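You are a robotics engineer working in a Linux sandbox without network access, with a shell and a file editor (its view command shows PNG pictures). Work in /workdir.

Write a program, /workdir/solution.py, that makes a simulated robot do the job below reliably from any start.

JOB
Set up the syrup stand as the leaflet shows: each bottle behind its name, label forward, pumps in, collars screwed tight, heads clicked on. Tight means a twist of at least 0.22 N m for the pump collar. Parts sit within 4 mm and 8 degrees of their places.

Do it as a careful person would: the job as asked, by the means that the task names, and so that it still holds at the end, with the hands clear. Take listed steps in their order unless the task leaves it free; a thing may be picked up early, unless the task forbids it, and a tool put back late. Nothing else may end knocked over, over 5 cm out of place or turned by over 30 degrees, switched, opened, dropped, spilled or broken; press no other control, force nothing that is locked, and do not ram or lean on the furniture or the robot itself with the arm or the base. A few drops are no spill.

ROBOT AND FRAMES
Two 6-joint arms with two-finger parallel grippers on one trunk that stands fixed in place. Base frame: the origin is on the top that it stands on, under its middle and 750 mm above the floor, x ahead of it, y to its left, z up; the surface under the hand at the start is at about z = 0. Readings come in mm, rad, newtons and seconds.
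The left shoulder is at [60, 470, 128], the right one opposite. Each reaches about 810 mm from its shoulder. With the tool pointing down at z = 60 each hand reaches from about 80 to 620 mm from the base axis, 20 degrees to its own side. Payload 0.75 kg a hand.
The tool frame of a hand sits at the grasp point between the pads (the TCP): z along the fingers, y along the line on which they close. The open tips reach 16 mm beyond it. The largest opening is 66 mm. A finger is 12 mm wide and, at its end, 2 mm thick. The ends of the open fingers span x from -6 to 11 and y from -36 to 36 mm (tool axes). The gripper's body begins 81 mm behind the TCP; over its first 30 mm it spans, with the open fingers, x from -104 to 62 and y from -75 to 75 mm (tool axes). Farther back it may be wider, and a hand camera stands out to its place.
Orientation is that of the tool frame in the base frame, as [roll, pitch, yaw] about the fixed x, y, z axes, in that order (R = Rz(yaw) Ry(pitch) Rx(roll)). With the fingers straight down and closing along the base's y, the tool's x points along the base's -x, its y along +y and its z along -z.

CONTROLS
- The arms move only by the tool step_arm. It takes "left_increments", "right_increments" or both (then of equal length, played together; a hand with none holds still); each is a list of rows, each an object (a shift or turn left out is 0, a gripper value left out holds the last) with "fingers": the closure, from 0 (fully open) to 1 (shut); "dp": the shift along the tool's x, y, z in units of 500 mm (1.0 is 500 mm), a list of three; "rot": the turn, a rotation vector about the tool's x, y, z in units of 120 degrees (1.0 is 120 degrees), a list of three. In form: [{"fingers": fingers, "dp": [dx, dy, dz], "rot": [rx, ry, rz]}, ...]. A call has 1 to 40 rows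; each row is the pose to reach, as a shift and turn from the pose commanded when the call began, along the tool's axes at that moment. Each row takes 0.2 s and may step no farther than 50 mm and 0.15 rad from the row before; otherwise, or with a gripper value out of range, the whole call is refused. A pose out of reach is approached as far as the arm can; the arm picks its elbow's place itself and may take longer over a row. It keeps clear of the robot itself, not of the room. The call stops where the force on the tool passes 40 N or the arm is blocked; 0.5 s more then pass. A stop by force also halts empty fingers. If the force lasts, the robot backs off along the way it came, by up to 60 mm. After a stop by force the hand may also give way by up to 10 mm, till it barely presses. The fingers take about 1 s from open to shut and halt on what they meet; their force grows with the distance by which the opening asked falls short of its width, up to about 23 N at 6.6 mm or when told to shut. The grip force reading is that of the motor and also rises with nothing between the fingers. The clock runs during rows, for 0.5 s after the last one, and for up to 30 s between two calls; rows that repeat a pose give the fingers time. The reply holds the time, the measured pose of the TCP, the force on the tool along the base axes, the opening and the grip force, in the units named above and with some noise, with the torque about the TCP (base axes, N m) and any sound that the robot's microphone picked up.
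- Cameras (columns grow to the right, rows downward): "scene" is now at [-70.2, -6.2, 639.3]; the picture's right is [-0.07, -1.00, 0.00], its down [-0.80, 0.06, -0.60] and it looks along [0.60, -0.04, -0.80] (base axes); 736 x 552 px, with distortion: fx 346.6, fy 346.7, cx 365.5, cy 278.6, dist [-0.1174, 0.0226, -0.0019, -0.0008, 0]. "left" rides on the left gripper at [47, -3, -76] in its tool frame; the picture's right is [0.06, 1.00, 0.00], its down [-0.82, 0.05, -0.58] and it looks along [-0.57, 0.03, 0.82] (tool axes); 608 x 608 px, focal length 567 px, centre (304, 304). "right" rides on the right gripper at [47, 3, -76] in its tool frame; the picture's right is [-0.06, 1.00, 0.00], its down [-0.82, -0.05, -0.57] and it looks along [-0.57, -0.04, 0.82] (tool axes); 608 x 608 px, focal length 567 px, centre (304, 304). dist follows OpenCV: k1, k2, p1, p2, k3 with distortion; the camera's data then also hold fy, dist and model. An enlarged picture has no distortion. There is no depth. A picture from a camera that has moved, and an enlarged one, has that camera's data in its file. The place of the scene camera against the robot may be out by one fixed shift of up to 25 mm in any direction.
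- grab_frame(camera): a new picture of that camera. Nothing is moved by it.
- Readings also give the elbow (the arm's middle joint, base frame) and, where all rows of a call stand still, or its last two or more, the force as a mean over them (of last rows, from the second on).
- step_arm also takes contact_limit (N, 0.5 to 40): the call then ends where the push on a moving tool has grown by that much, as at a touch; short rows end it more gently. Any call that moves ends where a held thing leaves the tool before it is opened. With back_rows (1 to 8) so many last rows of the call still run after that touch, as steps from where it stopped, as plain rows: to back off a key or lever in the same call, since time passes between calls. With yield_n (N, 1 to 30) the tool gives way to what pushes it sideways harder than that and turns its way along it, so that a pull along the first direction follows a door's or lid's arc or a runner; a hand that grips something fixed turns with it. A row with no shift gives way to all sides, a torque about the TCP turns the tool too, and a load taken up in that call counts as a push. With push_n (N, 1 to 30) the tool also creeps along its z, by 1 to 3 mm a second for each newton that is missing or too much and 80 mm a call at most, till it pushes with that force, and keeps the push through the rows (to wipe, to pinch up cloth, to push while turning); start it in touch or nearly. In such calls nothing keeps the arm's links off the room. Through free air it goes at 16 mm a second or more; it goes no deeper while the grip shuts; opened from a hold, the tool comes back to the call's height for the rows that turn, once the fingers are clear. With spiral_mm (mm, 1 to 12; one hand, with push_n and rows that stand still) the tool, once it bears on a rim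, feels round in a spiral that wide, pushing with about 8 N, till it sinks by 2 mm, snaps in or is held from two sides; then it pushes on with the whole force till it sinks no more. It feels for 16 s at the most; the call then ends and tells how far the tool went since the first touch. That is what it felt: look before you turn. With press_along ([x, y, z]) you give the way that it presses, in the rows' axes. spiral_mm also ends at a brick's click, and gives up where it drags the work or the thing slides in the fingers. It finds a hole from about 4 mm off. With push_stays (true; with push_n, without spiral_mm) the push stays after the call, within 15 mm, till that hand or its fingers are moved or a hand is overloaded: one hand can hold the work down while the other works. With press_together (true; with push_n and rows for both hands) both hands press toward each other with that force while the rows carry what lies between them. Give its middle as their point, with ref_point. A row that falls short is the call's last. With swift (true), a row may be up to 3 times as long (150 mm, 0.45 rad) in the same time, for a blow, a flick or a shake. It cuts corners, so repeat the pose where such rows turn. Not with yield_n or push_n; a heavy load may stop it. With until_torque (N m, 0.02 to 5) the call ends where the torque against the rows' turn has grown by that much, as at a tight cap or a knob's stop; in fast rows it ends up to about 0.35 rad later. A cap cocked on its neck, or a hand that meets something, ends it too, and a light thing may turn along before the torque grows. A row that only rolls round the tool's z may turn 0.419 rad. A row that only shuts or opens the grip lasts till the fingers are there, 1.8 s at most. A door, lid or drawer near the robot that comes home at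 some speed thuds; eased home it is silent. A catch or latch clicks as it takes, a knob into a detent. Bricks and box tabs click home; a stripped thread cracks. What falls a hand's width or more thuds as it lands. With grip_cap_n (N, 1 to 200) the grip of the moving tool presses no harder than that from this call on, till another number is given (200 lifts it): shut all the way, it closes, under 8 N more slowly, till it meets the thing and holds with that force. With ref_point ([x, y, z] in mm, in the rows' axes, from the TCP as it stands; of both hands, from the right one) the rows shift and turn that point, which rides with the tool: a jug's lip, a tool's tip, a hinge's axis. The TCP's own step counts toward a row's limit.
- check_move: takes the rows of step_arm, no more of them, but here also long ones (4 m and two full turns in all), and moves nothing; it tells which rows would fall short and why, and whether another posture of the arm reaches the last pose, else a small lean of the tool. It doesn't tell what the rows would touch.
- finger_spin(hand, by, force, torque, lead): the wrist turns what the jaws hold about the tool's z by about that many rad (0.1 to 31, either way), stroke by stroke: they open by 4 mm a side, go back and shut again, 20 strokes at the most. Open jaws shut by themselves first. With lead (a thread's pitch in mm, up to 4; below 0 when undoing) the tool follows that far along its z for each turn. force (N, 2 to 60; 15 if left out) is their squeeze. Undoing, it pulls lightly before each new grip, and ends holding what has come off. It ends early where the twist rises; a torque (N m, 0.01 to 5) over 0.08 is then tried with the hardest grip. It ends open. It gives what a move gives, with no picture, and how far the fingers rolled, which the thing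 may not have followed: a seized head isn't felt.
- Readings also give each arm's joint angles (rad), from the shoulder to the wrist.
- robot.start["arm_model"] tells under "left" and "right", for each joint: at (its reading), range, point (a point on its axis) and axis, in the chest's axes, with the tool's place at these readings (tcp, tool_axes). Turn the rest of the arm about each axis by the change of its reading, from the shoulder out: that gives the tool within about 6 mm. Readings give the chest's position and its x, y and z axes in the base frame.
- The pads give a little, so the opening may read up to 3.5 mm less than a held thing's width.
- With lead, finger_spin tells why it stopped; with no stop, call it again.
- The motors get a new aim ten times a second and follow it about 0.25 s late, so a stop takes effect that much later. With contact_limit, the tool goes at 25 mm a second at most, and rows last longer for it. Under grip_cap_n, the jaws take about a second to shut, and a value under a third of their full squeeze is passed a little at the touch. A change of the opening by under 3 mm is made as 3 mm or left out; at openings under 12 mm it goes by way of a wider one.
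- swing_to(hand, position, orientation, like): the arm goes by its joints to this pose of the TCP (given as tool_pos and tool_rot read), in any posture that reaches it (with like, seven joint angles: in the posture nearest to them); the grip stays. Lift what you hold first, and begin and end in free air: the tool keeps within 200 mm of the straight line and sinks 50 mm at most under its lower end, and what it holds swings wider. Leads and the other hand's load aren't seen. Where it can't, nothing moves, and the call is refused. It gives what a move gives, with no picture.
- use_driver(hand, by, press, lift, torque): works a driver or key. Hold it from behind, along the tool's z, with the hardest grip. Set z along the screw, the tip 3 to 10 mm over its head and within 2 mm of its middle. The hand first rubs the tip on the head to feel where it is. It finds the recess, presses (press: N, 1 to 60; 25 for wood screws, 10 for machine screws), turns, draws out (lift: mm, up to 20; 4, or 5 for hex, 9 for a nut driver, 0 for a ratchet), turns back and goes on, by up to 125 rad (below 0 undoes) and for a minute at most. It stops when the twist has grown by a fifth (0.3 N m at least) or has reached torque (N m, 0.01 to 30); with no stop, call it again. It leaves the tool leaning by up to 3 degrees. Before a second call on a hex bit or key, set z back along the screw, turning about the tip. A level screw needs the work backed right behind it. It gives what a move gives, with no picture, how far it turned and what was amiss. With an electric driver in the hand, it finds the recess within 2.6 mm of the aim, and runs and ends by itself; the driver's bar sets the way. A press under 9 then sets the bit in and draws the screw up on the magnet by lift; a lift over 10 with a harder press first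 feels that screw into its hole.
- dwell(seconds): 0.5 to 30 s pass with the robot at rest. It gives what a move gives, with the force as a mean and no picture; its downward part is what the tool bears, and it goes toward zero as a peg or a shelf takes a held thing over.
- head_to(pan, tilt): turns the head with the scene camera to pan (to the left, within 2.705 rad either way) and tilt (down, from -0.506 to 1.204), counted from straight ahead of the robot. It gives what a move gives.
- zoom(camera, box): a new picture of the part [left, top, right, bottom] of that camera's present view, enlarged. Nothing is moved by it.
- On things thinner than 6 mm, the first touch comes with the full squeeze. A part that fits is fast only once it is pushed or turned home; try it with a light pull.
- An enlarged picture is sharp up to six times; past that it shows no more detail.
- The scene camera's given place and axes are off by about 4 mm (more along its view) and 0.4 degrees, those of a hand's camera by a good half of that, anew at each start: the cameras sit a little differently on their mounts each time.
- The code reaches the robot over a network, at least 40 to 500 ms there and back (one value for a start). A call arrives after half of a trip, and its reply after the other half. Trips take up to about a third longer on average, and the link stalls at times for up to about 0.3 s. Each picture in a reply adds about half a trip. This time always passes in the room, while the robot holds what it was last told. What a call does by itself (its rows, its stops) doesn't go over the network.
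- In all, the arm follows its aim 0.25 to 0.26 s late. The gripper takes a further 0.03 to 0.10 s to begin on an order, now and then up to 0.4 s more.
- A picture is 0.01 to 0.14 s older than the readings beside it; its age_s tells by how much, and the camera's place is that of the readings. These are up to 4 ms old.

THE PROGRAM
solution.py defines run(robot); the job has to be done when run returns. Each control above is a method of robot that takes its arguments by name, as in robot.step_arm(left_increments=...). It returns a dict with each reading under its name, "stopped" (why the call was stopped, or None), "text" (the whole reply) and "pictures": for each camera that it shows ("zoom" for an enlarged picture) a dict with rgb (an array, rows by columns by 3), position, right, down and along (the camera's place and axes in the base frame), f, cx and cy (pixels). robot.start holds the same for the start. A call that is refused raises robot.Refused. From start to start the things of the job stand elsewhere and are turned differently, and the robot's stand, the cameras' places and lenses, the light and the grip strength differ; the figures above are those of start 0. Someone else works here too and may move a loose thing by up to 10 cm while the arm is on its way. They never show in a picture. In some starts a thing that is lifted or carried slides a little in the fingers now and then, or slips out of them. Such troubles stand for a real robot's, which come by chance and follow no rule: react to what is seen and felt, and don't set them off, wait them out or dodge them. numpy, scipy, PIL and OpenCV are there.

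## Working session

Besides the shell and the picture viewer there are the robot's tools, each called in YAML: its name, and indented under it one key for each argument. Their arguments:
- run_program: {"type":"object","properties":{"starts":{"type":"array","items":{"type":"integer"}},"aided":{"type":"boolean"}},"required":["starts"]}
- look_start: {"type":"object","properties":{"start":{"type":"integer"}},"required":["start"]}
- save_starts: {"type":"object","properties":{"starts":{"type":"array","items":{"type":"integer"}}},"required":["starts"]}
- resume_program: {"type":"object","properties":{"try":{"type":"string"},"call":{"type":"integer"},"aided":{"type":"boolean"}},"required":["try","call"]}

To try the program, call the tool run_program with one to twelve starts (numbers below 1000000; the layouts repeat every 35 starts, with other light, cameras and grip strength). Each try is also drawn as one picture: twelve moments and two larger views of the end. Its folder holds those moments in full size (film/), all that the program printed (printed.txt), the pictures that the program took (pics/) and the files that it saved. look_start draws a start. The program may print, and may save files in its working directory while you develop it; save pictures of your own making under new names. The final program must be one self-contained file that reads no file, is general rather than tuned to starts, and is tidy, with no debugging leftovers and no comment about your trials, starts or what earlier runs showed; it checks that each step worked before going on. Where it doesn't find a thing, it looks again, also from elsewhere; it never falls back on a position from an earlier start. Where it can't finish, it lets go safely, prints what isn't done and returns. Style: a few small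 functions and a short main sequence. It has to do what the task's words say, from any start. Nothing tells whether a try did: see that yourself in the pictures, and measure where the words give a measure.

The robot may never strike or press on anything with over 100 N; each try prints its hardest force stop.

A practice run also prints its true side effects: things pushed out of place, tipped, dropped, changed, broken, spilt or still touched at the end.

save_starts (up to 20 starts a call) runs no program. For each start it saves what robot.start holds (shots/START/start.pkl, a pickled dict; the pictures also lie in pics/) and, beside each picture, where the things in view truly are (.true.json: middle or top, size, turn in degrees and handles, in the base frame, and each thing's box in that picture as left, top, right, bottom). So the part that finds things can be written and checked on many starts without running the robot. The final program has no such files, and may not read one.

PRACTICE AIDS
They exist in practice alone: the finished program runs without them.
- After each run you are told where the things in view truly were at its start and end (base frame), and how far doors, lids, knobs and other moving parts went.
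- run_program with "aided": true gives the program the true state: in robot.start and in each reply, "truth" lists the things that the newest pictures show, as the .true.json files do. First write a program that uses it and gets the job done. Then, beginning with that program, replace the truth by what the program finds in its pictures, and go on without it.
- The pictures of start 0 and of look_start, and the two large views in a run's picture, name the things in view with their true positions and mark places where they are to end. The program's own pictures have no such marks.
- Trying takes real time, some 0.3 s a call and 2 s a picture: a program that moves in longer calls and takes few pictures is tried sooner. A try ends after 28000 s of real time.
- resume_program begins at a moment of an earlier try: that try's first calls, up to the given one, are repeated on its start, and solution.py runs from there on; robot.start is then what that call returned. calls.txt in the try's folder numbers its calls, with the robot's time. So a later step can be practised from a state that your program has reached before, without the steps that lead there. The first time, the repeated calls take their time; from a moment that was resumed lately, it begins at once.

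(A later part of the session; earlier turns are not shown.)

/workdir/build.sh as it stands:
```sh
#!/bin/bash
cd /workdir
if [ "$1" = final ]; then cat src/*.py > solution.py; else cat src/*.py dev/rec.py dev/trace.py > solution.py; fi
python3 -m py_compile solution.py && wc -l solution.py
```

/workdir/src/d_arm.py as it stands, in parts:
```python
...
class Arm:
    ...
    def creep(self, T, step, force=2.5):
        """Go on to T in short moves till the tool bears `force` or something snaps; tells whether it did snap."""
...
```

run_program:
  starts: [412,413,414,415,416,417,418,419,420,421,422,445]
  aided: true

```text
start 412: the program ran to its end; ended at 1244 s after 767 calls; force stops 0; side effects: none; picture: runs/060_start412/film.png
truly, at the start (base frame, mm): vanilla syrup middle [185.0, 183.0, 66.0], turned -90.0 degrees; dip pump middle [383.0, -255.0, 82.0], turned -90.0 degrees; cherry syrup middle [366.0, 46.0, 66.0], turned -40.0 degrees; dip pump middle [383.0, -310.0, 82.0], turned -90.0 degrees; mint syrup middle [281.0, 122.0, 66.0], turned -125.0 degrees; dip pump middle [383.0, -365.0, 82.0], turned -90.0 degrees; pump collar middle [86.0, -194.0, 10.0], turned -74.0 degrees; pump head middle [89.0, -277.0, 10.0], turned -10.0 degrees; pump collar middle [188.0, -280.0, 10.0], turned -165.0 degrees; pump head middle [189.0, -341.0, 10.0], turned -66.0 degrees; pump collar middle [332.0, -282.0, 10.0], turned -83.0 degrees; pump head middle [301.0, -367.0, 10.0], turned -12.0 degrees; mill case middle [313.0, 610.0, 53.0], turned -90.0 degrees; thumb nut middle [263.0, 470.0, 9.0], turned -90.0 degrees; domed thumb nut middle [333.0, 470.0, 10.0], turned -90.0 degrees; thumb nut middle [198.0, 470.0, 9.0], turned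 -90.0 degrees
truly, at the end (base frame, mm): vanilla syrup middle [263.0, 4.0, 76.0], turned -91.0 degrees; dip pump middle [264.0, -166.0, 100.0], turned -92.0 degrees; cherry syrup middle [264.0, -81.0, 76.0], turned -90.0 degrees; dip pump middle [264.0, -81.0, 100.0], turned 39.0 degrees; mint syrup middle [263.0, -165.0, 76.0], turned -92.0 degrees; dip pump middle [263.0, 4.0, 100.0], turned 25.0 degrees; pump collar middle [263.0, 4.0, 140.0], turned -41.0 degrees; pump head middle [247.0, 5.0, 176.0], turned -91.0 degrees; pump collar middle [264.0, -81.0, 140.0], turned -174.0 degrees; pump head middle [247.0, -81.0, 176.0], turned -90.0 degrees; pump collar middle [263.0, -165.0, 140.0], turned -91.0 degrees; pump head middle [247.0, -166.0, 176.0], turned -89.0 degrees; mill case middle [313.0, 610.0, 53.0], turned -90.0 degrees; domed thumb nut middle [333.0, 470.0, 10.0], turned -90.0 degrees; thumb nut middle [263.0, 470.0, 9.0], turned -90.0 degrees; crank middle [391.0, 401.0, 19.0], turned -93.0 degrees
Trying again: a head is not where it should be.

start 413: the program ran to its end; ended at 1354 s after 782 calls; force stops 0; side effects: none; picture: runs/060_start413/film.png
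truly, at the start (base frame, mm): vanilla syrup middle [335.0, 253.0, 66.0], turned -71.0 degrees; dip pump middle [383.0, -205.0, 82.0], turned -90.0 degrees; cherry syrup middle [326.0, 166.0, 66.0], turned -109.0 degrees; dip pump middle [383.0, -260.0, 82.0], turned -90.0 degrees; mint syrup middle [154.0, 172.0, 66.0], turned -60.0 degrees; dip pump middle [383.0, -315.0, 82.0], turned -90.0 degrees; pump collar middle [112.0, -189.0, 10.0], turned -84.0 degrees; pump head middle [160.0, -270.0, 10.0], turned -45.0 degrees; pump collar middle [244.0, -219.0, 10.0], turned -91.0 degrees; pump head middle [228.0, -293.0, 10.0], turned -18.0 degrees; pump collar middle [367.0, -123.0, 10.0], turned -96.0 degrees; pump head middle [307.0, -213.0, 10.0], turned 3.0 degrees; thumb nut middle [263.0, 520.0, 9.0], turned -90.0 degrees; grounds drawer middle [248.0, 409.0, 21.0], turned -86.0 degrees; domed thumb nut middle [333.0, 520.0, 10.0], turned -90.0 degrees; crank middle [391.0, 451.0, 19.0], turned -93.0 degrees
truly, at the end (base frame, mm): vanilla syrup middle [263.0, 55.0, 76.0], turned -90.0 degrees; dip pump middle [264.0, -115.0, 100.0], turned -90.0 degrees; cherry syrup middle [263.0, -30.0, 76.0], turned -91.0 degrees; dip pump middle [264.0, -30.0, 100.0], turned 48.0 degrees; mint syrup middle [263.0, -115.0, 76.0], turned -92.0 degrees; dip pump middle [263.0, 54.0, 100.0], turned -49.0 degrees; pump collar middle [263.0, 55.0, 140.0], turned 163.0 degrees; pump head middle [247.0, -30.0, 176.0], turned -90.0 degrees; pump collar middle [263.0, -30.0, 140.0], turned -150.0 degrees; pump head middle [247.0, -115.0, 176.0], turned -90.0 degrees; pump collar middle [263.0, -115.0, 140.0], turned -147.0 degrees; pump head middle [246.0, 54.0, 176.0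], turned -91.0 degrees; domed thumb nut middle [333.0, 520.0, 10.0], turned -90.0 degrees; thumb nut middle [263.0, 520.0, 9.0], turned -90.0 degrees; crank middle [391.0, 451.0, 19.0], turned -93.0 degrees; grounds drawer middle [248.0, 409.0, 21.0], turned -86.0 degrees

start 414: the program ran to its end; ended at 1339 s after 728 calls; force stops 0; side effects: none; picture: runs/060_start414/film.png
truly, at the start (base frame, mm): vanilla syrup middle [382.0, 192.0, 66.0], turned -169.0 degrees; dip pump middle [383.0, -255.0, 82.0], turned -90.0 degrees; cherry syrup middle [377.0, 15.0, 66.0], turned 141.0 degrees; dip pump middle [383.0, -310.0, 82.0], turned -90.0 degrees; mint syrup middle [124.0, 52.0, 66.0], turned -68.0 degrees; dip pump middle [383.0, -365.0, 82.0], turned -90.0 degrees; pump collar middle [146.0, -215.0, 10.0], turned -124.0 degrees; pump head middle [130.0, -319.0, 10.0], turned -169.0 degrees; pump collar middle [378.0, -133.0, 10.0], turned -117.0 degrees; pump head middle [229.0, -362.0, 10.0], turned -42.0 degrees; pump collar middle [299.0, -259.0, 10.0], turned -111.0 degrees; pump head middle [292.0, -399.0, 10.0], turned -4.0 degrees; crank middle [391.0, 401.0, 19.0], turned -93.0 degrees; domed thumb nut middle [333.0, 470.0, 10.0], turned -90.0 degrees; mill case middle [313.0, 610.0, 53.0], turned -90.0 degrees; mill leaflet middle [567.0, 610.0, 133.0], turned -90.0 degrees
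truly, at the end (base frame, mm): vanilla syrup middle [263.0, 5.0, 76.0], turned -92.0 degrees; dip pump middle [263.0, -81.0, 100.0], turned 79.0 degrees; cherry syrup middle [263.0, -81.0, 76.0], turned -90.0 degrees; dip pump middle [264.0, -165.0, 100.0], turned -94.0 degrees; mint syrup middle [263.0, -165.0, 76.0], turned -92.0 degrees; dip pump middle [263.0, 5.0, 100.0], turned 38.0 degrees; pump collar middle [263.0, 5.0, 140.0], turned -34.0 degrees; pump head middle [247.0, -165.0, 176.0], turned -90.0 degrees; pump collar middle [263.0, -81.0, 140.0], turned -127.0 degrees; pump head middle [247.0, 5.0, 176.0], turned -91.0 degrees; pump collar middle [263.0, -165.0, 140.0], turned -168.0 degrees; pump head middle [246.0, -81.0, 176.0], turned -90.0 degrees; mill case middle [313.0, 610.0, 53.0], turned -90.0 degrees; thumb nut middle [263.0, 470.0, 9.0], turned -90.0 degrees; domed thumb nut middle [333.0, 470.0, 10.0], turned -90.0 degrees; thumb nut middle [198.0, 470.0, 9.0], turned -90.0 degrees

start 415: the program ran to its end; ended at 1243 s after 752 calls; force stops 0; side effects: none; picture: runs/060_start415/film.png
truly, at the start (base frame, mm): vanilla syrup middle [292.0, 239.0, 66.0], turned 75.0 degrees; dip pump middle [383.0, -205.0, 82.0], turned -90.0 degrees; cherry syrup middle [387.0, 160.0, 66.0], turned -82.0 degrees; dip pump middle [383.0, -260.0, 82.0], turned -90.0 degrees; mint syrup middle [94.0, 102.0, 66.0], turned -66.0 degrees; dip pump middle [383.0, -315.0, 82.0], turned -90.0 degrees; pump collar middle [103.0, -160.0, 10.0], turned -94.0 degrees; pump head middle [293.0, -217.0, 10.0], turned 8.0 degrees; pump collar middle [356.0, -133.0, 10.0], turned -14.0 degrees; pump head middle [128.0, -297.0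, 10.0], turned -23.0 degrees; pump collar middle [225.0, -236.0, 10.0], turned -90.0 degrees; pump head middle [223.0, -299.0, 10.0], turned -119.0 degrees; crank middle [391.0, 451.0, 19.0], turned -93.0 degrees; domed thumb nut middle [333.0, 520.0, 10.0], turned -90.0 degrees; thumb nut middle [263.0, 520.0, 9.0], turned -90.0 degrees; grounds drawer middle [248.0, 409.0, 21.0], turned -86.0 degrees
truly, at the end (base frame, mm): vanilla syrup middle [263.0, 55.0, 76.0], turned -92.0 degrees; dip pump middle [263.0, -30.0, 100.0], turned -170.0 degrees; cherry syrup middle [263.0, -30.0, 76.0], turned -92.0 degrees; dip pump middle [263.0, -115.0, 100.0], turned -73.0 degrees; mint syrup middle [263.0, -115.0, 76.0], turned -92.0 degrees; dip pump middle [263.0, 55.0, 100.0], turned -38.0 degrees; pump collar middle [263.0, 55.0, 140.0], turned -43.0 degrees; pump head middle [246.0, -115.0, 176.0], turned -88.0 degrees; pump collar middle [263.0, -115.0, 140.0], turned -26.0 degrees; pump head middle [247.0, -30.0, 176.0], turned -91.0 degrees; pump collar middle [263.0, -30.0, 140.0], turned -100.0 degrees; pump head middle [246.0, 55.0, 176.0], turned -90.0 degrees; crank middle [391.0, 451.0, 19.0], turned -93.0 degrees; domed thumb nut middle [333.0, 520.0, 10.0], turned -90.0 degrees; thumb nut middle [263.0, 520.0, 9.0], turned -90.0 degrees; grounds drawer middle [248.0, 409.0, 21.0], turned -86.0 degrees

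start 416: the program ran to its end; ended at 1207 s after 764 calls; force stops 0; side effects: none; picture: runs/060_start416/film.png
truly, at the start (base frame, mm): vanilla syrup middle [255.0, 223.0, 66.0], turned -48.0 degrees; dip pump middle [383.0, -255.0, 82.0], turned -90.0 degrees; cherry syrup middle [300.0, 137.0, 66.0], turned -75.0 degrees; dip pump middle [383.0, -310.0, 82.0], turned -90.0 degrees; mint syrup middle [207.0, 121.0, 66.0], turned -98.0 degrees; dip pump middle [383.0, -365.0, 82.0], turned -90.0 degrees; pump collar middle [140.0, -282.0, 10.0], turned -89.0 degrees; pump head middle [192.0, -341.0, 10.0], turned -12.0 degrees; pump collar middle [160.0, -166.0, 10.0], turned -120.0 degrees; pump head middle [334.0, -261.0, 10.0], turned 173.0 degrees; pump collar middle [190.0, -259.0, 10.0], turned -88.0 degrees; pump head middle [246.0, -407.0, 10.0], turned -4.0 degrees; mill case middle [313.0, 610.0, 53.0], turned -90.0 degrees; thumb nut middle [263.0, 470.0, 9.0], turned -90.0 degrees; domed thumb nut middle [333.0, 470.0, 10.0], turned -90.0 degrees; thumb nut middle [198.0, 470.0, 9.0], turned -90.0 degrees
truly, at the end (base frame, mm): vanilla syrup middle [263.0, 5.0, 76.0], turned -91.0 degrees; dip pump middle [263.0, -80.0, 100.0], turned 37.0 degrees; cherry syrup middle [263.0, -80.0, 76.0], turned -93.0 degrees; dip pump middle [264.0, -165.0, 100.0], turned -71.0 degrees; mint syrup middle [264.0, -166.0, 76.0], turned -90.0 degrees; dip pump middle [264.0, 5.0, 100.0], turned 67.0 degrees; pump collar middle [263.0, -80.0, 140.0], turned -151.0 degrees; pump head middle [247.0, 6.0, 176.0], turned -90.0 degrees; pump collar middle [263.0, 5.0, 140.0], turned -42.0 degrees; pump head middle [247.0, -165.0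, 176.0], turned -90.0 degrees; pump collar middle [264.0, -166.0, 140.0], turned -99.0 degrees; pump head middle [246.0, -80.0, 176.0], turned -89.0 degrees; mill case middle [313.0, 610.0, 53.0], turned -90.0 degrees; domed thumb nut middle [333.0, 470.0, 10.0], turned -90.0 degrees; thumb nut middle [263.0, 470.0, 9.0], turned -90.0 degrees; crank middle [391.0, 401.0, 19.0], turned -93.0 degrees
Trying again: a bottle has slipped from the fingers.

start 417: the program ran to its end; ended at 1426 s after 746 calls; force stops 0; side effects: none; picture: runs/060_start417/film.png
truly, at the start (base frame, mm): vanilla syrup middle [206.0, 218.0, 66.0], turned -94.0 degrees; dip pump middle [383.0, -255.0, 82.0], turned -90.0 degrees; cherry syrup middle [292.0, 118.0, 66.0], turned -100.0 degrees; dip pump middle [383.0, -310.0, 82.0], turned -90.0 degrees; mint syrup middle [123.0, 40.0, 66.0], turned -141.0 degrees; dip pump middle [383.0, -365.0, 82.0], turned -90.0 degrees; pump collar middle [146.0, -285.0, 10.0], turned -84.0 degrees; pump head middle [86.0, -249.0, 10.0], turned 10.0 degrees; pump collar middle [161.0, -203.0, 10.0], turned 16.0 degrees; pump head middle [163.0, -363.0, 10.0], turned -26.0 degrees; pump collar middle [231.0, -286.0, 10.0], turned -108.0 degrees; pump head middle [334.0, -286.0, 10.0], turned -18.0 degrees; crank middle [391.0, 401.0, 19.0], turned -93.0 degrees; domed thumb nut middle [333.0, 470.0, 10.0], turned -90.0 degrees; mill case middle [313.0, 610.0, 53.0], turned -90.0 degrees; mill leaflet middle [567.0, 610.0, 133.0], turned -90.0 degrees
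truly, at the end (base frame, mm): vanilla syrup middle [263.0, 5.0, 76.0], turned -92.0 degrees; dip pump middle [263.0, -165.0, 100.0], turned -92.0 degrees; cherry syrup middle [263.0, -79.0, 76.0], turned -90.0 degrees; dip pump middle [262.0, -79.0, 100.0], turned 69.0 degrees; mint syrup middle [263.0, -166.0, 76.0], turned -90.0 degrees; dip pump middle [263.0, 5.0, 100.0], turned -93.0 degrees; pump collar middle [263.0, 5.0, 140.0], turned -6.0 degrees; pump head middle [247.0, 5.0, 176.0], turned -91.0 degrees; pump collar middle [263.0, -166.0, 140.0], turned -25.0 degrees; pump head middle [246.0, -79.0, 176.0], turned -90.0 degrees; pump collar middle [263.0, -79.0, 140.0], turned -100.0 degrees; pump head middle [246.0, -165.0, 176.0], turned -90.0 degrees; mill case middle [313.0, 610.0, 53.0], turned -90.0 degrees; domed thumb nut middle [333.0, 470.0, 10.0], turned -90.0 degrees; thumb nut middle [263.0, 470.0, 9.0], turned -90.0 degrees; crank middle [391.0, 401.0, 19.0], turned -93.0 degrees
Trying again: a collar is not where it should be.

start 418: the program ran to its end; ended at 1463 s after 738 calls; force stops 0; side effects: none; picture: runs/060_start418/film.png
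truly, at the start (base frame, mm): vanilla syrup middle [192.0, 200.0, 66.0], turned -101.0 degrees; dip pump middle [383.0, -255.0, 82.0], turned -90.0 degrees; cherry syrup middle [311.0, 126.0, 66.0], turned -108.0 degrees; dip pump middle [383.0, -310.0, 82.0], turned -90.0 degrees; mint syrup middle [174.0, -28.0, 66.0], turned -87.0 degrees; dip pump middle [383.0, -365.0, 82.0], turned -90.0 degrees; pump collar middle [80.0, -184.0, 10.0], turned -97.0 degrees; pump head middle [170.0, -389.0, 10.0], turned 19.0 degrees; pump collar middle [164.0, -252.0, 10.0], turned -95.0 degrees; pump head middle [239.0, -326.0, 10.0], turned -3.0 degrees; pump collar middle [318.0, -256.0, 10.0], turned -104.0 degrees; pump head middle [284.0, -368.0, 10.0], turned -6.0 degrees; mill case middle [313.0, 610.0, 53.0], turned -90.0 degrees; thumb nut middle [263.0, 470.0, 9.0], turned -90.0 degrees; domed thumb nut middle [333.0, 470.0, 10.0], turned -90.0 degrees; thumb nut middle [198.0, 470.0, 9.0], turned -90.0 degrees
truly, at the end (base frame, mm): vanilla syrup middle [263.0, 6.0, 76.0], turned -91.0 degrees; dip pump middle [264.0, -165.0, 100.0], turned -91.0 degrees; cherry syrup middle [262.0, -80.0, 76.0], turned -90.0 degrees; dip pump middle [263.0, -80.0, 100.0], turned 50.0 degrees; mint syrup middle [264.0, -166.0, 76.0], turned -91.0 degrees; dip pump middle [263.0, 5.0, 100.0], turned -66.0 degrees; pump collar middle [263.0, 6.0, 140.0], turned 161.0 degrees; pump head middle [247.0, -165.0, 176.0], turned -90.0 degrees; pump collar middle [262.0, -80.0, 140.0], turned -104.0 degrees; pump head middle [246.0, 6.0, 176.0], turned -91.0 degrees; pump collar middle [264.0, -166.0, 140.0], turned -115.0 degrees; pump head middle [246.0, -80.0, 176.0], turned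 -90.0 degrees; domed thumb nut middle [333.0, 470.0, 10.0], turned -90.0 degrees; mill case middle [313.0, 610.0, 53.0], turned -90.0 degrees; thumb nut middle [263.0, 470.0, 9.0], turned -90.0 degrees; crank middle [391.0, 401.0, 19.0], turned -93.0 degrees

start 419: the program ran to its end; ended at 1374 s after 770 calls; force stops 0; side effects: none; picture: runs/060_start419/film.png
truly, at the start (base frame, mm): vanilla syrup middle [358.0, 261.0, 66.0], turned -98.0 degrees; dip pump middle [383.0, -205.0, 82.0], turned -90.0 degrees; cherry syrup middle [404.0, 119.0, 66.0], turned -102.0 degrees; dip pump middle [383.0, -260.0, 82.0], turned -90.0 degrees; mint syrup middle [101.0, 129.0, 66.0], turned -88.0 degrees; dip pump middle [383.0, -315.0, 82.0], turned -90.0 degrees; pump collar middle [145.0, -225.0, 10.0], turned -79.0 degrees; pump head middle [101.0, -320.0, 10.0], turned 52.0 degrees; pump collar middle [215.0, -227.0, 10.0], turned -69.0 degrees; pump head middle [189.0, -343.0, 10.0], turned -2.0 degrees; pump collar middle [310.0, -239.0, 10.0], turned -45.0 degrees; pump head middle [244.0, -305.0, 10.0], turned -2.0 degrees; crank middle [391.0, 451.0, 19.0], turned -93.0 degrees; domed thumb nut middle [333.0, 520.0, 10.0], turned -90.0 degrees; thumb nut middle [263.0, 520.0, 9.0], turned -90.0 degrees; grounds drawer middle [248.0, 409.0, 21.0], turned -86.0 degrees
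truly, at the end (base frame, mm): vanilla syrup middle [263.0, 55.0, 76.0], turned -91.0 degrees; dip pump middle [264.0, -115.0, 100.0], turned -92.0 degrees; cherry syrup middle [263.0, -30.0, 76.0], turned -92.0 degrees; dip pump middle [264.0, -30.0, 100.0], turned 59.0 degrees; mint syrup middle [263.0, -115.0, 76.0], turned -92.0 degrees; dip pump middle [262.0, 55.0, 100.0], turned -33.0 degrees; pump collar middle [263.0, -30.0, 140.0], turned 143.0 degrees; pump head middle [247.0, -115.0, 176.0], turned -90.0 degrees; pump collar middle [263.0, 55.0, 140.0], turned -65.0 degrees; pump head middle [247.0, -30.0, 176.0], turned -90.0 degrees; pump collar middle [263.0, -115.0, 140.0], turned -56.0 degrees; pump head middle [246.0, 55.0, 176.0], turned -90.0 degrees; domed thumb nut middle [333.0, 520.0, 10.0], turned -90.0 degrees; thumb nut middle [263.0, 520.0, 9.0], turned -90.0 degrees; crank middle [391.0, 451.0, 19.0], turned -93.0 degrees; grounds drawer middle [248.0, 409.0, 21.0], turned -86.0 degrees

start 420: the program ran to its end; ended at 1425 s after 738 calls; force stops 0; side effects: none; picture: runs/060_start420/film.png
truly, at the start (base frame, mm): vanilla syrup middle [267.0, 221.0, 66.0], turned -110.0 degrees; dip pump middle [383.0, -255.0, 82.0], turned -90.0 degrees; cherry syrup middle [363.0, 146.0, 66.0], turned -3.0 degrees; dip pump middle [383.0, -310.0, 82.0], turned -90.0 degrees; mint syrup middle [172.0, 86.0, 66.0], turned -109.0 degrees; dip pump middle [383.0, -365.0, 82.0], turned -90.0 degrees; pump collar middle [150.0, -246.0, 10.0], turned -127.0 degrees; pump head middle [63.0, -243.0, 10.0], turned -19.0 degrees; pump collar middle [245.0, -282.0, 10.0], turned -80.0 degrees; pump head middle [310.0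, -262.0, 10.0], turned 27.0 degrees; pump collar middle [412.0, -139.0, 10.0], turned -57.0 degrees; pump head middle [217.0, -408.0, 10.0], turned -7.0 degrees; mill case middle [313.0, 610.0, 53.0], turned -90.0 degrees; thumb nut middle [263.0, 470.0, 9.0], turned -90.0 degrees; domed thumb nut middle [333.0, 470.0, 10.0], turned -90.0 degrees; thumb nut middle [198.0, 470.0, 9.0], turned -90.0 degrees
truly, at the end (base frame, mm): vanilla syrup middle [263.0, 5.0, 76.0], turned -92.0 degrees; dip pump middle [264.0, -80.0, 100.0], turned 79.0 degrees; cherry syrup middle [263.0, -80.0, 76.0], turned -91.0 degrees; dip pump middle [263.0, -165.0, 100.0], turned -69.0 degrees; mint syrup middle [263.0, -165.0, 76.0], turned -92.0 degrees; dip pump middle [263.0, 5.0, 100.0], turned 48.0 degrees; pump collar middle [263.0, -80.0, 140.0], turned -152.0 degrees; pump head middle [247.0, -80.0, 176.0], turned -90.0 degrees; pump collar middle [263.0, 5.0, 140.0], turned -161.0 degrees; pump head middle [246.0, 6.0, 176.0], turned -92.0 degrees; pump collar middle [263.0, -165.0, 140.0], turned -103.0 degrees; pump head middle [247.0, -165.0, 176.0], turned -89.0 degrees; mill case middle [313.0, 610.0, 53.0], turned -90.0 degrees; thumb nut middle [263.0, 470.0, 9.0], turned -90.0 degrees; domed thumb nut middle [333.0, 470.0, 10.0], turned -90.0 degrees; thumb nut middle [198.0, 470.0, 9.0], turned -90.0 degrees

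start 421: the program ran to its end; ended at 1263 s after 746 calls; force stops 0; side effects: none; picture: runs/060_start421/film.png
truly, at the start (base frame, mm): vanilla syrup middle [282.0, 110.0, 66.0], turned 2.0 degrees; dip pump middle [383.0, -255.0, 82.0], turned -90.0 degrees; cherry syrup middle [377.0, 47.0, 66.0], turned -68.0 degrees; dip pump middle [383.0, -310.0, 82.0], turned -90.0 degrees; mint syrup middle [158.0, 91.0, 66.0], turned -122.0 degrees; dip pump middle [383.0, -365.0, 82.0], turned -90.0 degrees; pump collar middle [105.0, -229.0, 10.0], turned -65.0 degrees; pump head middle [152.0, -358.0, 10.0], turned 29.0 degrees; pump collar middle [166.0, -209.0, 10.0], turned -105.0 degrees; pump head middle [214.0, -353.0, 10.0], turned -7.0 degrees; pump collar middle [290.0, -267.0, 10.0], turned 77.0 degrees; pump head middle [300.0, -363.0, 10.0], turned -13.0 degrees; crank middle [391.0, 401.0, 19.0], turned -93.0 degrees; domed thumb nut middle [333.0, 470.0, 10.0], turned -90.0 degrees; mill case middle [313.0, 610.0, 53.0], turned -90.0 degrees; mill leaflet middle [567.0, 610.0, 133.0], turned -90.0 degrees
truly, at the end (base frame, mm): vanilla syrup middle [263.0, 6.0, 76.0], turned -91.0 degrees; dip pump middle [262.0, -164.0, 100.0], turned -72.0 degrees; cherry syrup middle [263.0, -80.0, 76.0], turned -92.0 degrees; dip pump middle [262.0, -80.0, 100.0], turned 68.0 degrees; mint syrup middle [262.0, -165.0, 76.0], turned -90.0 degrees; dip pump middle [262.0, 5.0, 100.0], turned 16.0 degrees; pump collar middle [263.0, 6.0, 140.0], turned 151.0 degrees; pump head middle [245.0, -164.0, 177.0], turned -90.0 degrees; pump collar middle [263.0, -80.0, 140.0], turned -127.0 degrees; pump head middle [246.0, 6.0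, 176.0], turned -92.0 degrees; pump collar middle [262.0, -165.0, 140.0], turned 64.0 degrees; pump head middle [246.0, -80.0, 176.0], turned -91.0 degrees; mill case middle [313.0, 610.0, 53.0], turned -90.0 degrees; domed thumb nut middle [333.0, 470.0, 10.0], turned -90.0 degrees; thumb nut middle [263.0, 470.0, 9.0], turned -90.0 degrees; crank middle [391.0, 401.0, 19.0], turned -93.0 degrees

start 422: the program ran to its end; ended at 1386 s after 785 calls; force stops 0; side effects: none; picture: runs/060_start422/film.png
truly, at the start (base frame, mm): vanilla syrup middle [344.0, 223.0, 66.0], turned -69.0 degrees; dip pump middle [383.0, -255.0, 82.0], turned -90.0 degrees; cherry syrup middle [340.0, 125.0, 66.0], turned -92.0 degrees; dip pump middle [383.0, -310.0, 82.0], turned -90.0 degrees; mint syrup middle [115.0, 9.0, 66.0], turned -105.0 degrees; dip pump middle [383.0, -365.0, 82.0], turned -90.0 degrees; pump collar middle [73.0, -246.0, 10.0], turned -111.0 degrees; pump head middle [172.0, -324.0, 10.0], turned 20.0 degrees; pump collar middle [150.0, -252.0, 10.0], turned -60.0 degrees; pump head middle [248.0, -328.0, 10.0], turned -69.0 degrees; pump collar middle [326.0, -258.0, 10.0], turned -167.0 degrees; pump head middle [314.0, -331.0, 10.0], turned 11.0 degrees; mill case middle [313.0, 610.0, 53.0], turned -90.0 degrees; thumb nut middle [263.0, 470.0, 9.0], turned -90.0 degrees; domed thumb nut middle [333.0, 470.0, 10.0], turned -90.0 degrees; thumb nut middle [198.0, 470.0, 9.0], turned -90.0 degrees
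truly, at the end (base frame, mm): vanilla syrup middle [263.0, 5.0, 76.0], turned -92.0 degrees; dip pump middle [263.0, -165.0, 100.0], turned -105.0 degrees; cherry syrup middle [262.0, -81.0, 76.0], turned -91.0 degrees; dip pump middle [263.0, -81.0, 100.0], turned 67.0 degrees; mint syrup middle [263.0, -165.0, 76.0], turned -92.0 degrees; dip pump middle [263.0, 5.0, 100.0], turned 47.0 degrees; pump collar middle [262.0, -81.0, 140.0], turned -122.0 degrees; pump head middle [246.0, -81.0, 176.0], turned -90.0 degrees; pump collar middle [263.0, -165.0, 140.0], turned -121.0 degrees; pump head middle [247.0, 6.0, 176.0], turned -91.0 degrees; pump collar middle [263.0, 5.0, 140.0], turned -63.0 degrees; pump head middle [247.0, -165.0, 176.0], turned -90.0 degrees; mill case middle [313.0, 610.0, 53.0], turned -90.0 degrees; domed thumb nut middle [333.0, 470.0, 10.0], turned -90.0 degrees; thumb nut middle [263.0, 470.0, 9.0], turned -90.0 degrees; crank middle [391.0, 401.0, 19.0], turned -93.0 degrees
Trying again: a bottle has slipped from the fingers.

start 445: the program ran to its end; ended at 1255 s after 753 calls; force stops 0; side effects: none; picture: runs/060_start445/film.png
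truly, at the start (base frame, mm): vanilla syrup middle [247.0, 154.0, 66.0], turned -94.0 degrees; dip pump middle [383.0, -305.0, 82.0], turned -90.0 degrees; cherry syrup middle [373.0, 107.0, 66.0], turned 34.0 degrees; dip pump middle [383.0, -360.0, 82.0], turned -90.0 degrees; mint syrup middle [282.0, 67.0, 66.0], turned -96.0 degrees; dip pump middle [383.0, -415.0, 82.0], turned -90.0 degrees; pump collar middle [163.0, -223.0, 10.0], turned -84.0 degrees; pump head middle [138.0, -353.0, 10.0], turned -101.0 degrees; pump collar middle [157.0, -286.0, 10.0], turned -113.0 degrees; pump head middle [194.0, -431.0, 10.0], turned -22.0 degrees; pump collar middle [271.0, -306.0, 10.0], turned -107.0 degrees; pump head middle [261.0, -368.0, 10.0], turned 88.0 degrees; mill case middle [313.0, 560.0, 53.0], turned -90.0 degrees; thumb nut middle [263.0, 420.0, 9.0], turned -90.0 degrees; domed thumb nut middle [333.0, 420.0, 10.0], turned -90.0 degrees; thumb nut middle [198.0, 420.0, 9.0], turned -90.0 degrees
truly, at the end (base frame, mm): vanilla syrup middle [263.0, -45.0, 76.0], turned -92.0 degrees; dip pump middle [264.0, -215.0, 100.0], turned -64.0 degrees; cherry syrup middle [263.0, -130.0, 76.0], turned -93.0 degrees; dip pump middle [264.0, -130.0, 100.0], turned 134.0 degrees; mint syrup middle [264.0, -214.0, 76.0], turned -90.0 degrees; dip pump middle [263.0, -45.0, 100.0], turned 62.0 degrees; pump collar middle [263.0, -45.0, 140.0], turned -130.0 degrees; pump head middle [247.0, -214.0, 176.0], turned -91.0 degrees; pump collar middle [263.0, -130.0, 140.0], turned -125.0 degrees; pump head middle [247.0, -130.0, 176.0], turned -91.0 degrees; pump collar middle [264.0, -214.0, 140.0], turned -107.0 degrees; pump head middle [247.0, -45.0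, 176.0], turned -89.0 degrees; mill case middle [313.0, 560.0, 53.0], turned -90.0 degrees; domed thumb nut middle [333.0, 420.0, 10.0], turned -90.0 degrees; thumb nut middle [263.0, 420.0, 9.0], turned -90.0 degrees; thumb nut middle [198.0, 420.0, 9.0], turned -90.0 degrees
```

```bash
cd /workdir && for d in runs/060_*; do echo $d snaps $(grep -c "creep.*SNAP" $d/log.txt) body $(grep -c "robot's body" $d/log.txt) thud $(grep -ci "thud" $d/log.txt); done; for s in 416 422; do echo == $s; grep -B9 -A7 "slipped" runs/060_start$s/log.txt | cut -c1-190; done
```

```text
runs/060_start412 snaps 3 body 0 thud 0
runs/060_start413 snaps 3 body 0 thud 0
runs/060_start414 snaps 3 body 0 thud 0
runs/060_start415 snaps 3 body 0 thud 0
runs/060_start416 snaps 3 body 0 thud 0
runs/060_start417 snaps 3 body 0 thud 0
runs/060_start418 snaps 3 body 0 thud 0
runs/060_start419 snaps 3 body 0 thud 0
runs/060_start420 snaps 3 body 0 thud 0
runs/060_start421 snaps 3 body 0 thud 0
runs/060_start422 snaps 3 body 0 thud 0
runs/060_start445 snaps 3 body 0 thud 0
== 416
    #89 t196 read_faces S o029_bottle (301.8 131.2 -0.2 yaw 15 lean 0.0) moved [ 0.1  0.2 -0. ] [ 0.  -0.  -0.8] sup 0.81 ERR [-2.6  0.1 -0.2] yaw 180 TILT 0
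   faces {180: 1.0}
   #89 t196 PICK bottle (301.7 131.0 -0.2 yaw -164 lean 0.0) cost 24
   #91 t209 travel left (282.1 150.2 168.5 yaw -44 tilt 30)
    #92 t209 sight H o030_bottle (302.3 132.3 -0.2 yaw -164 lean 0.0) moved [0.6 1.3 0. ] [ 0. -0.  0.] sup 0.56 ERR [-2.1  1.1 -0.2] yaw 1 TILT 0
     #96 t214 creep 3  off [ 0.8 -0.1 -0.5] z/F 15.7/3 7.2/1 -0.5/0 lat 9.7 6.0 0.8
    #97 t214 sight H o031_bottle (301.9 132.3 0.0 yaw -165 lean 0.0) moved [-0.4  0.   0.2] [-0.  -0.  -0.3] sup 0.55 ERR [-2.5  1.2  0. ] yaw 0 TILT 0
     #99 t216 settle 2 [-0.7  0.6 -0.9]
      [101 step_arm t=220] stopped in row 7 (left hand): the held thing left the tool  
!! #101 t220 Trying again: a bottle has slipped from the fingers.
    #106 t228 track S o032_stand (267.5 -85.9 -0.0 yaw 0 lean 0.0) moved [ 0. -0. -0.] [-0.  0. -0.] sup 0.91 
    #107 t228 track S o033_rack (389.8 -315.9 -0.5 yaw 0 lean 0.0) moved [-0.5  0.1 -0. ] [-0.   0.   0.1] sup 0.87 
== #109 t228 bottle in 85
   plate 0 1.5
   plate 85 36.13
    #111 t228 read_faces S o034_bottle (256.6 216.0 0.1 yaw 43 lean 0.0) moved [-0.7 -0.5  0.3] [ 0.  -0.   0.7] sup 0.74 ERR [-2.9 -1.1  0.1] yaw -179 TILT 0
   faces {180: 1.0}
== 422
    #126 t280 read_faces S o039_bottle (330.3 116.3 -0.1 yaw -3 lean 0.0) moved [-0.5  0.3  0. ] [ 0.  -0.  -0.9] sup 0.79 ERR [ 0.3 -0.3 -0.1] yaw 179 TILT 0
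   faces {180: 1.0}
   #126 t280 PICK bottle (330.8 116.0 -0.2 yaw 178 lean 0.0) cost 25
   #128 t294 travel left (313.8 137.6 168.5 yaw -52 tilt 30)
    #129 t294 sight H o040_bottle (331.1 117.2 0.4 yaw 178 lean 0.0) moved [0.2 1.2 0.6] [-0.   0.  -0.2] sup 0.66 ERR [1.1 0.7 0.4] yaw 0 TILT 0
     #133 t300 creep 3  off [-0.8  1.3 -0.9] z/F 15.5/1 7.8/1 -0.9/-1 lat 9.9 5.7 1.5
    #134 t300 sight H o041_bottle (331.2 117.1 0.8 yaw 179 lean 0.0) moved [ 0.2 -0.2  0.4] [ 0.  -0.   0.6] sup 0.59 ERR [1.2 0.5 0.8] yaw 1 TILT 0
     #134 t300 settle 0 [-1.   0.7 -0.7]
      [136 step_arm t=305] stopped in row 7 (left hand): the held thing left the tool  
!! #136 t305 Trying again: a bottle has slipped from the fingers.
    #141 t314 track S o042_stand (253.1 -88.5 0.0 yaw -0 lean 0.0) moved [ 0. -0.  0.] [-0.  0.  0.] sup 0.92 
    #142 t314 track S o043_rack (372.9 -318.5 -0.7 yaw -0 lean 0.0) moved [ 0.2 -0.1 -0. ] [ 0.  -0.  -0.2] sup 0.83 
== #144 t314 bottle in 85
   plate 0 1.87
   plate 85 40.26
    #146 t314 read_faces S o044_bottle (334.6 214.6 -0.2 yaw 20 lean 0.0) moved [-0.4 -0.  -0.2] [-0.  -0.  -0.7] sup 0.66 ERR [ 0.6  0.  -0.2] yaw 179 TILT 0
   faces {180: 1.0}
```

```bash
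cd /workdir && awk 'length>120' src/*.py; ./build.sh final && rm -rf old/src_final2 && cp -r src old/src_final2 && cp solution.py old/solution_final2.py && md5sum solution.py && grep -n "open(\|pickle\|truth\|print(" solution.py; python3 -m pyflakes solution.py 2>/dev/null | head
```

```text
1441 solution.py
77f708fe7a60a29bb26e0bbdd1094bd9  solution.py
1421:            print(f"Trying again: {trouble}.")
1436:        print(f"Stopped: {trouble}. Not done:", [list(STEPS)[slot.done:] for slot in cell.slots])
```

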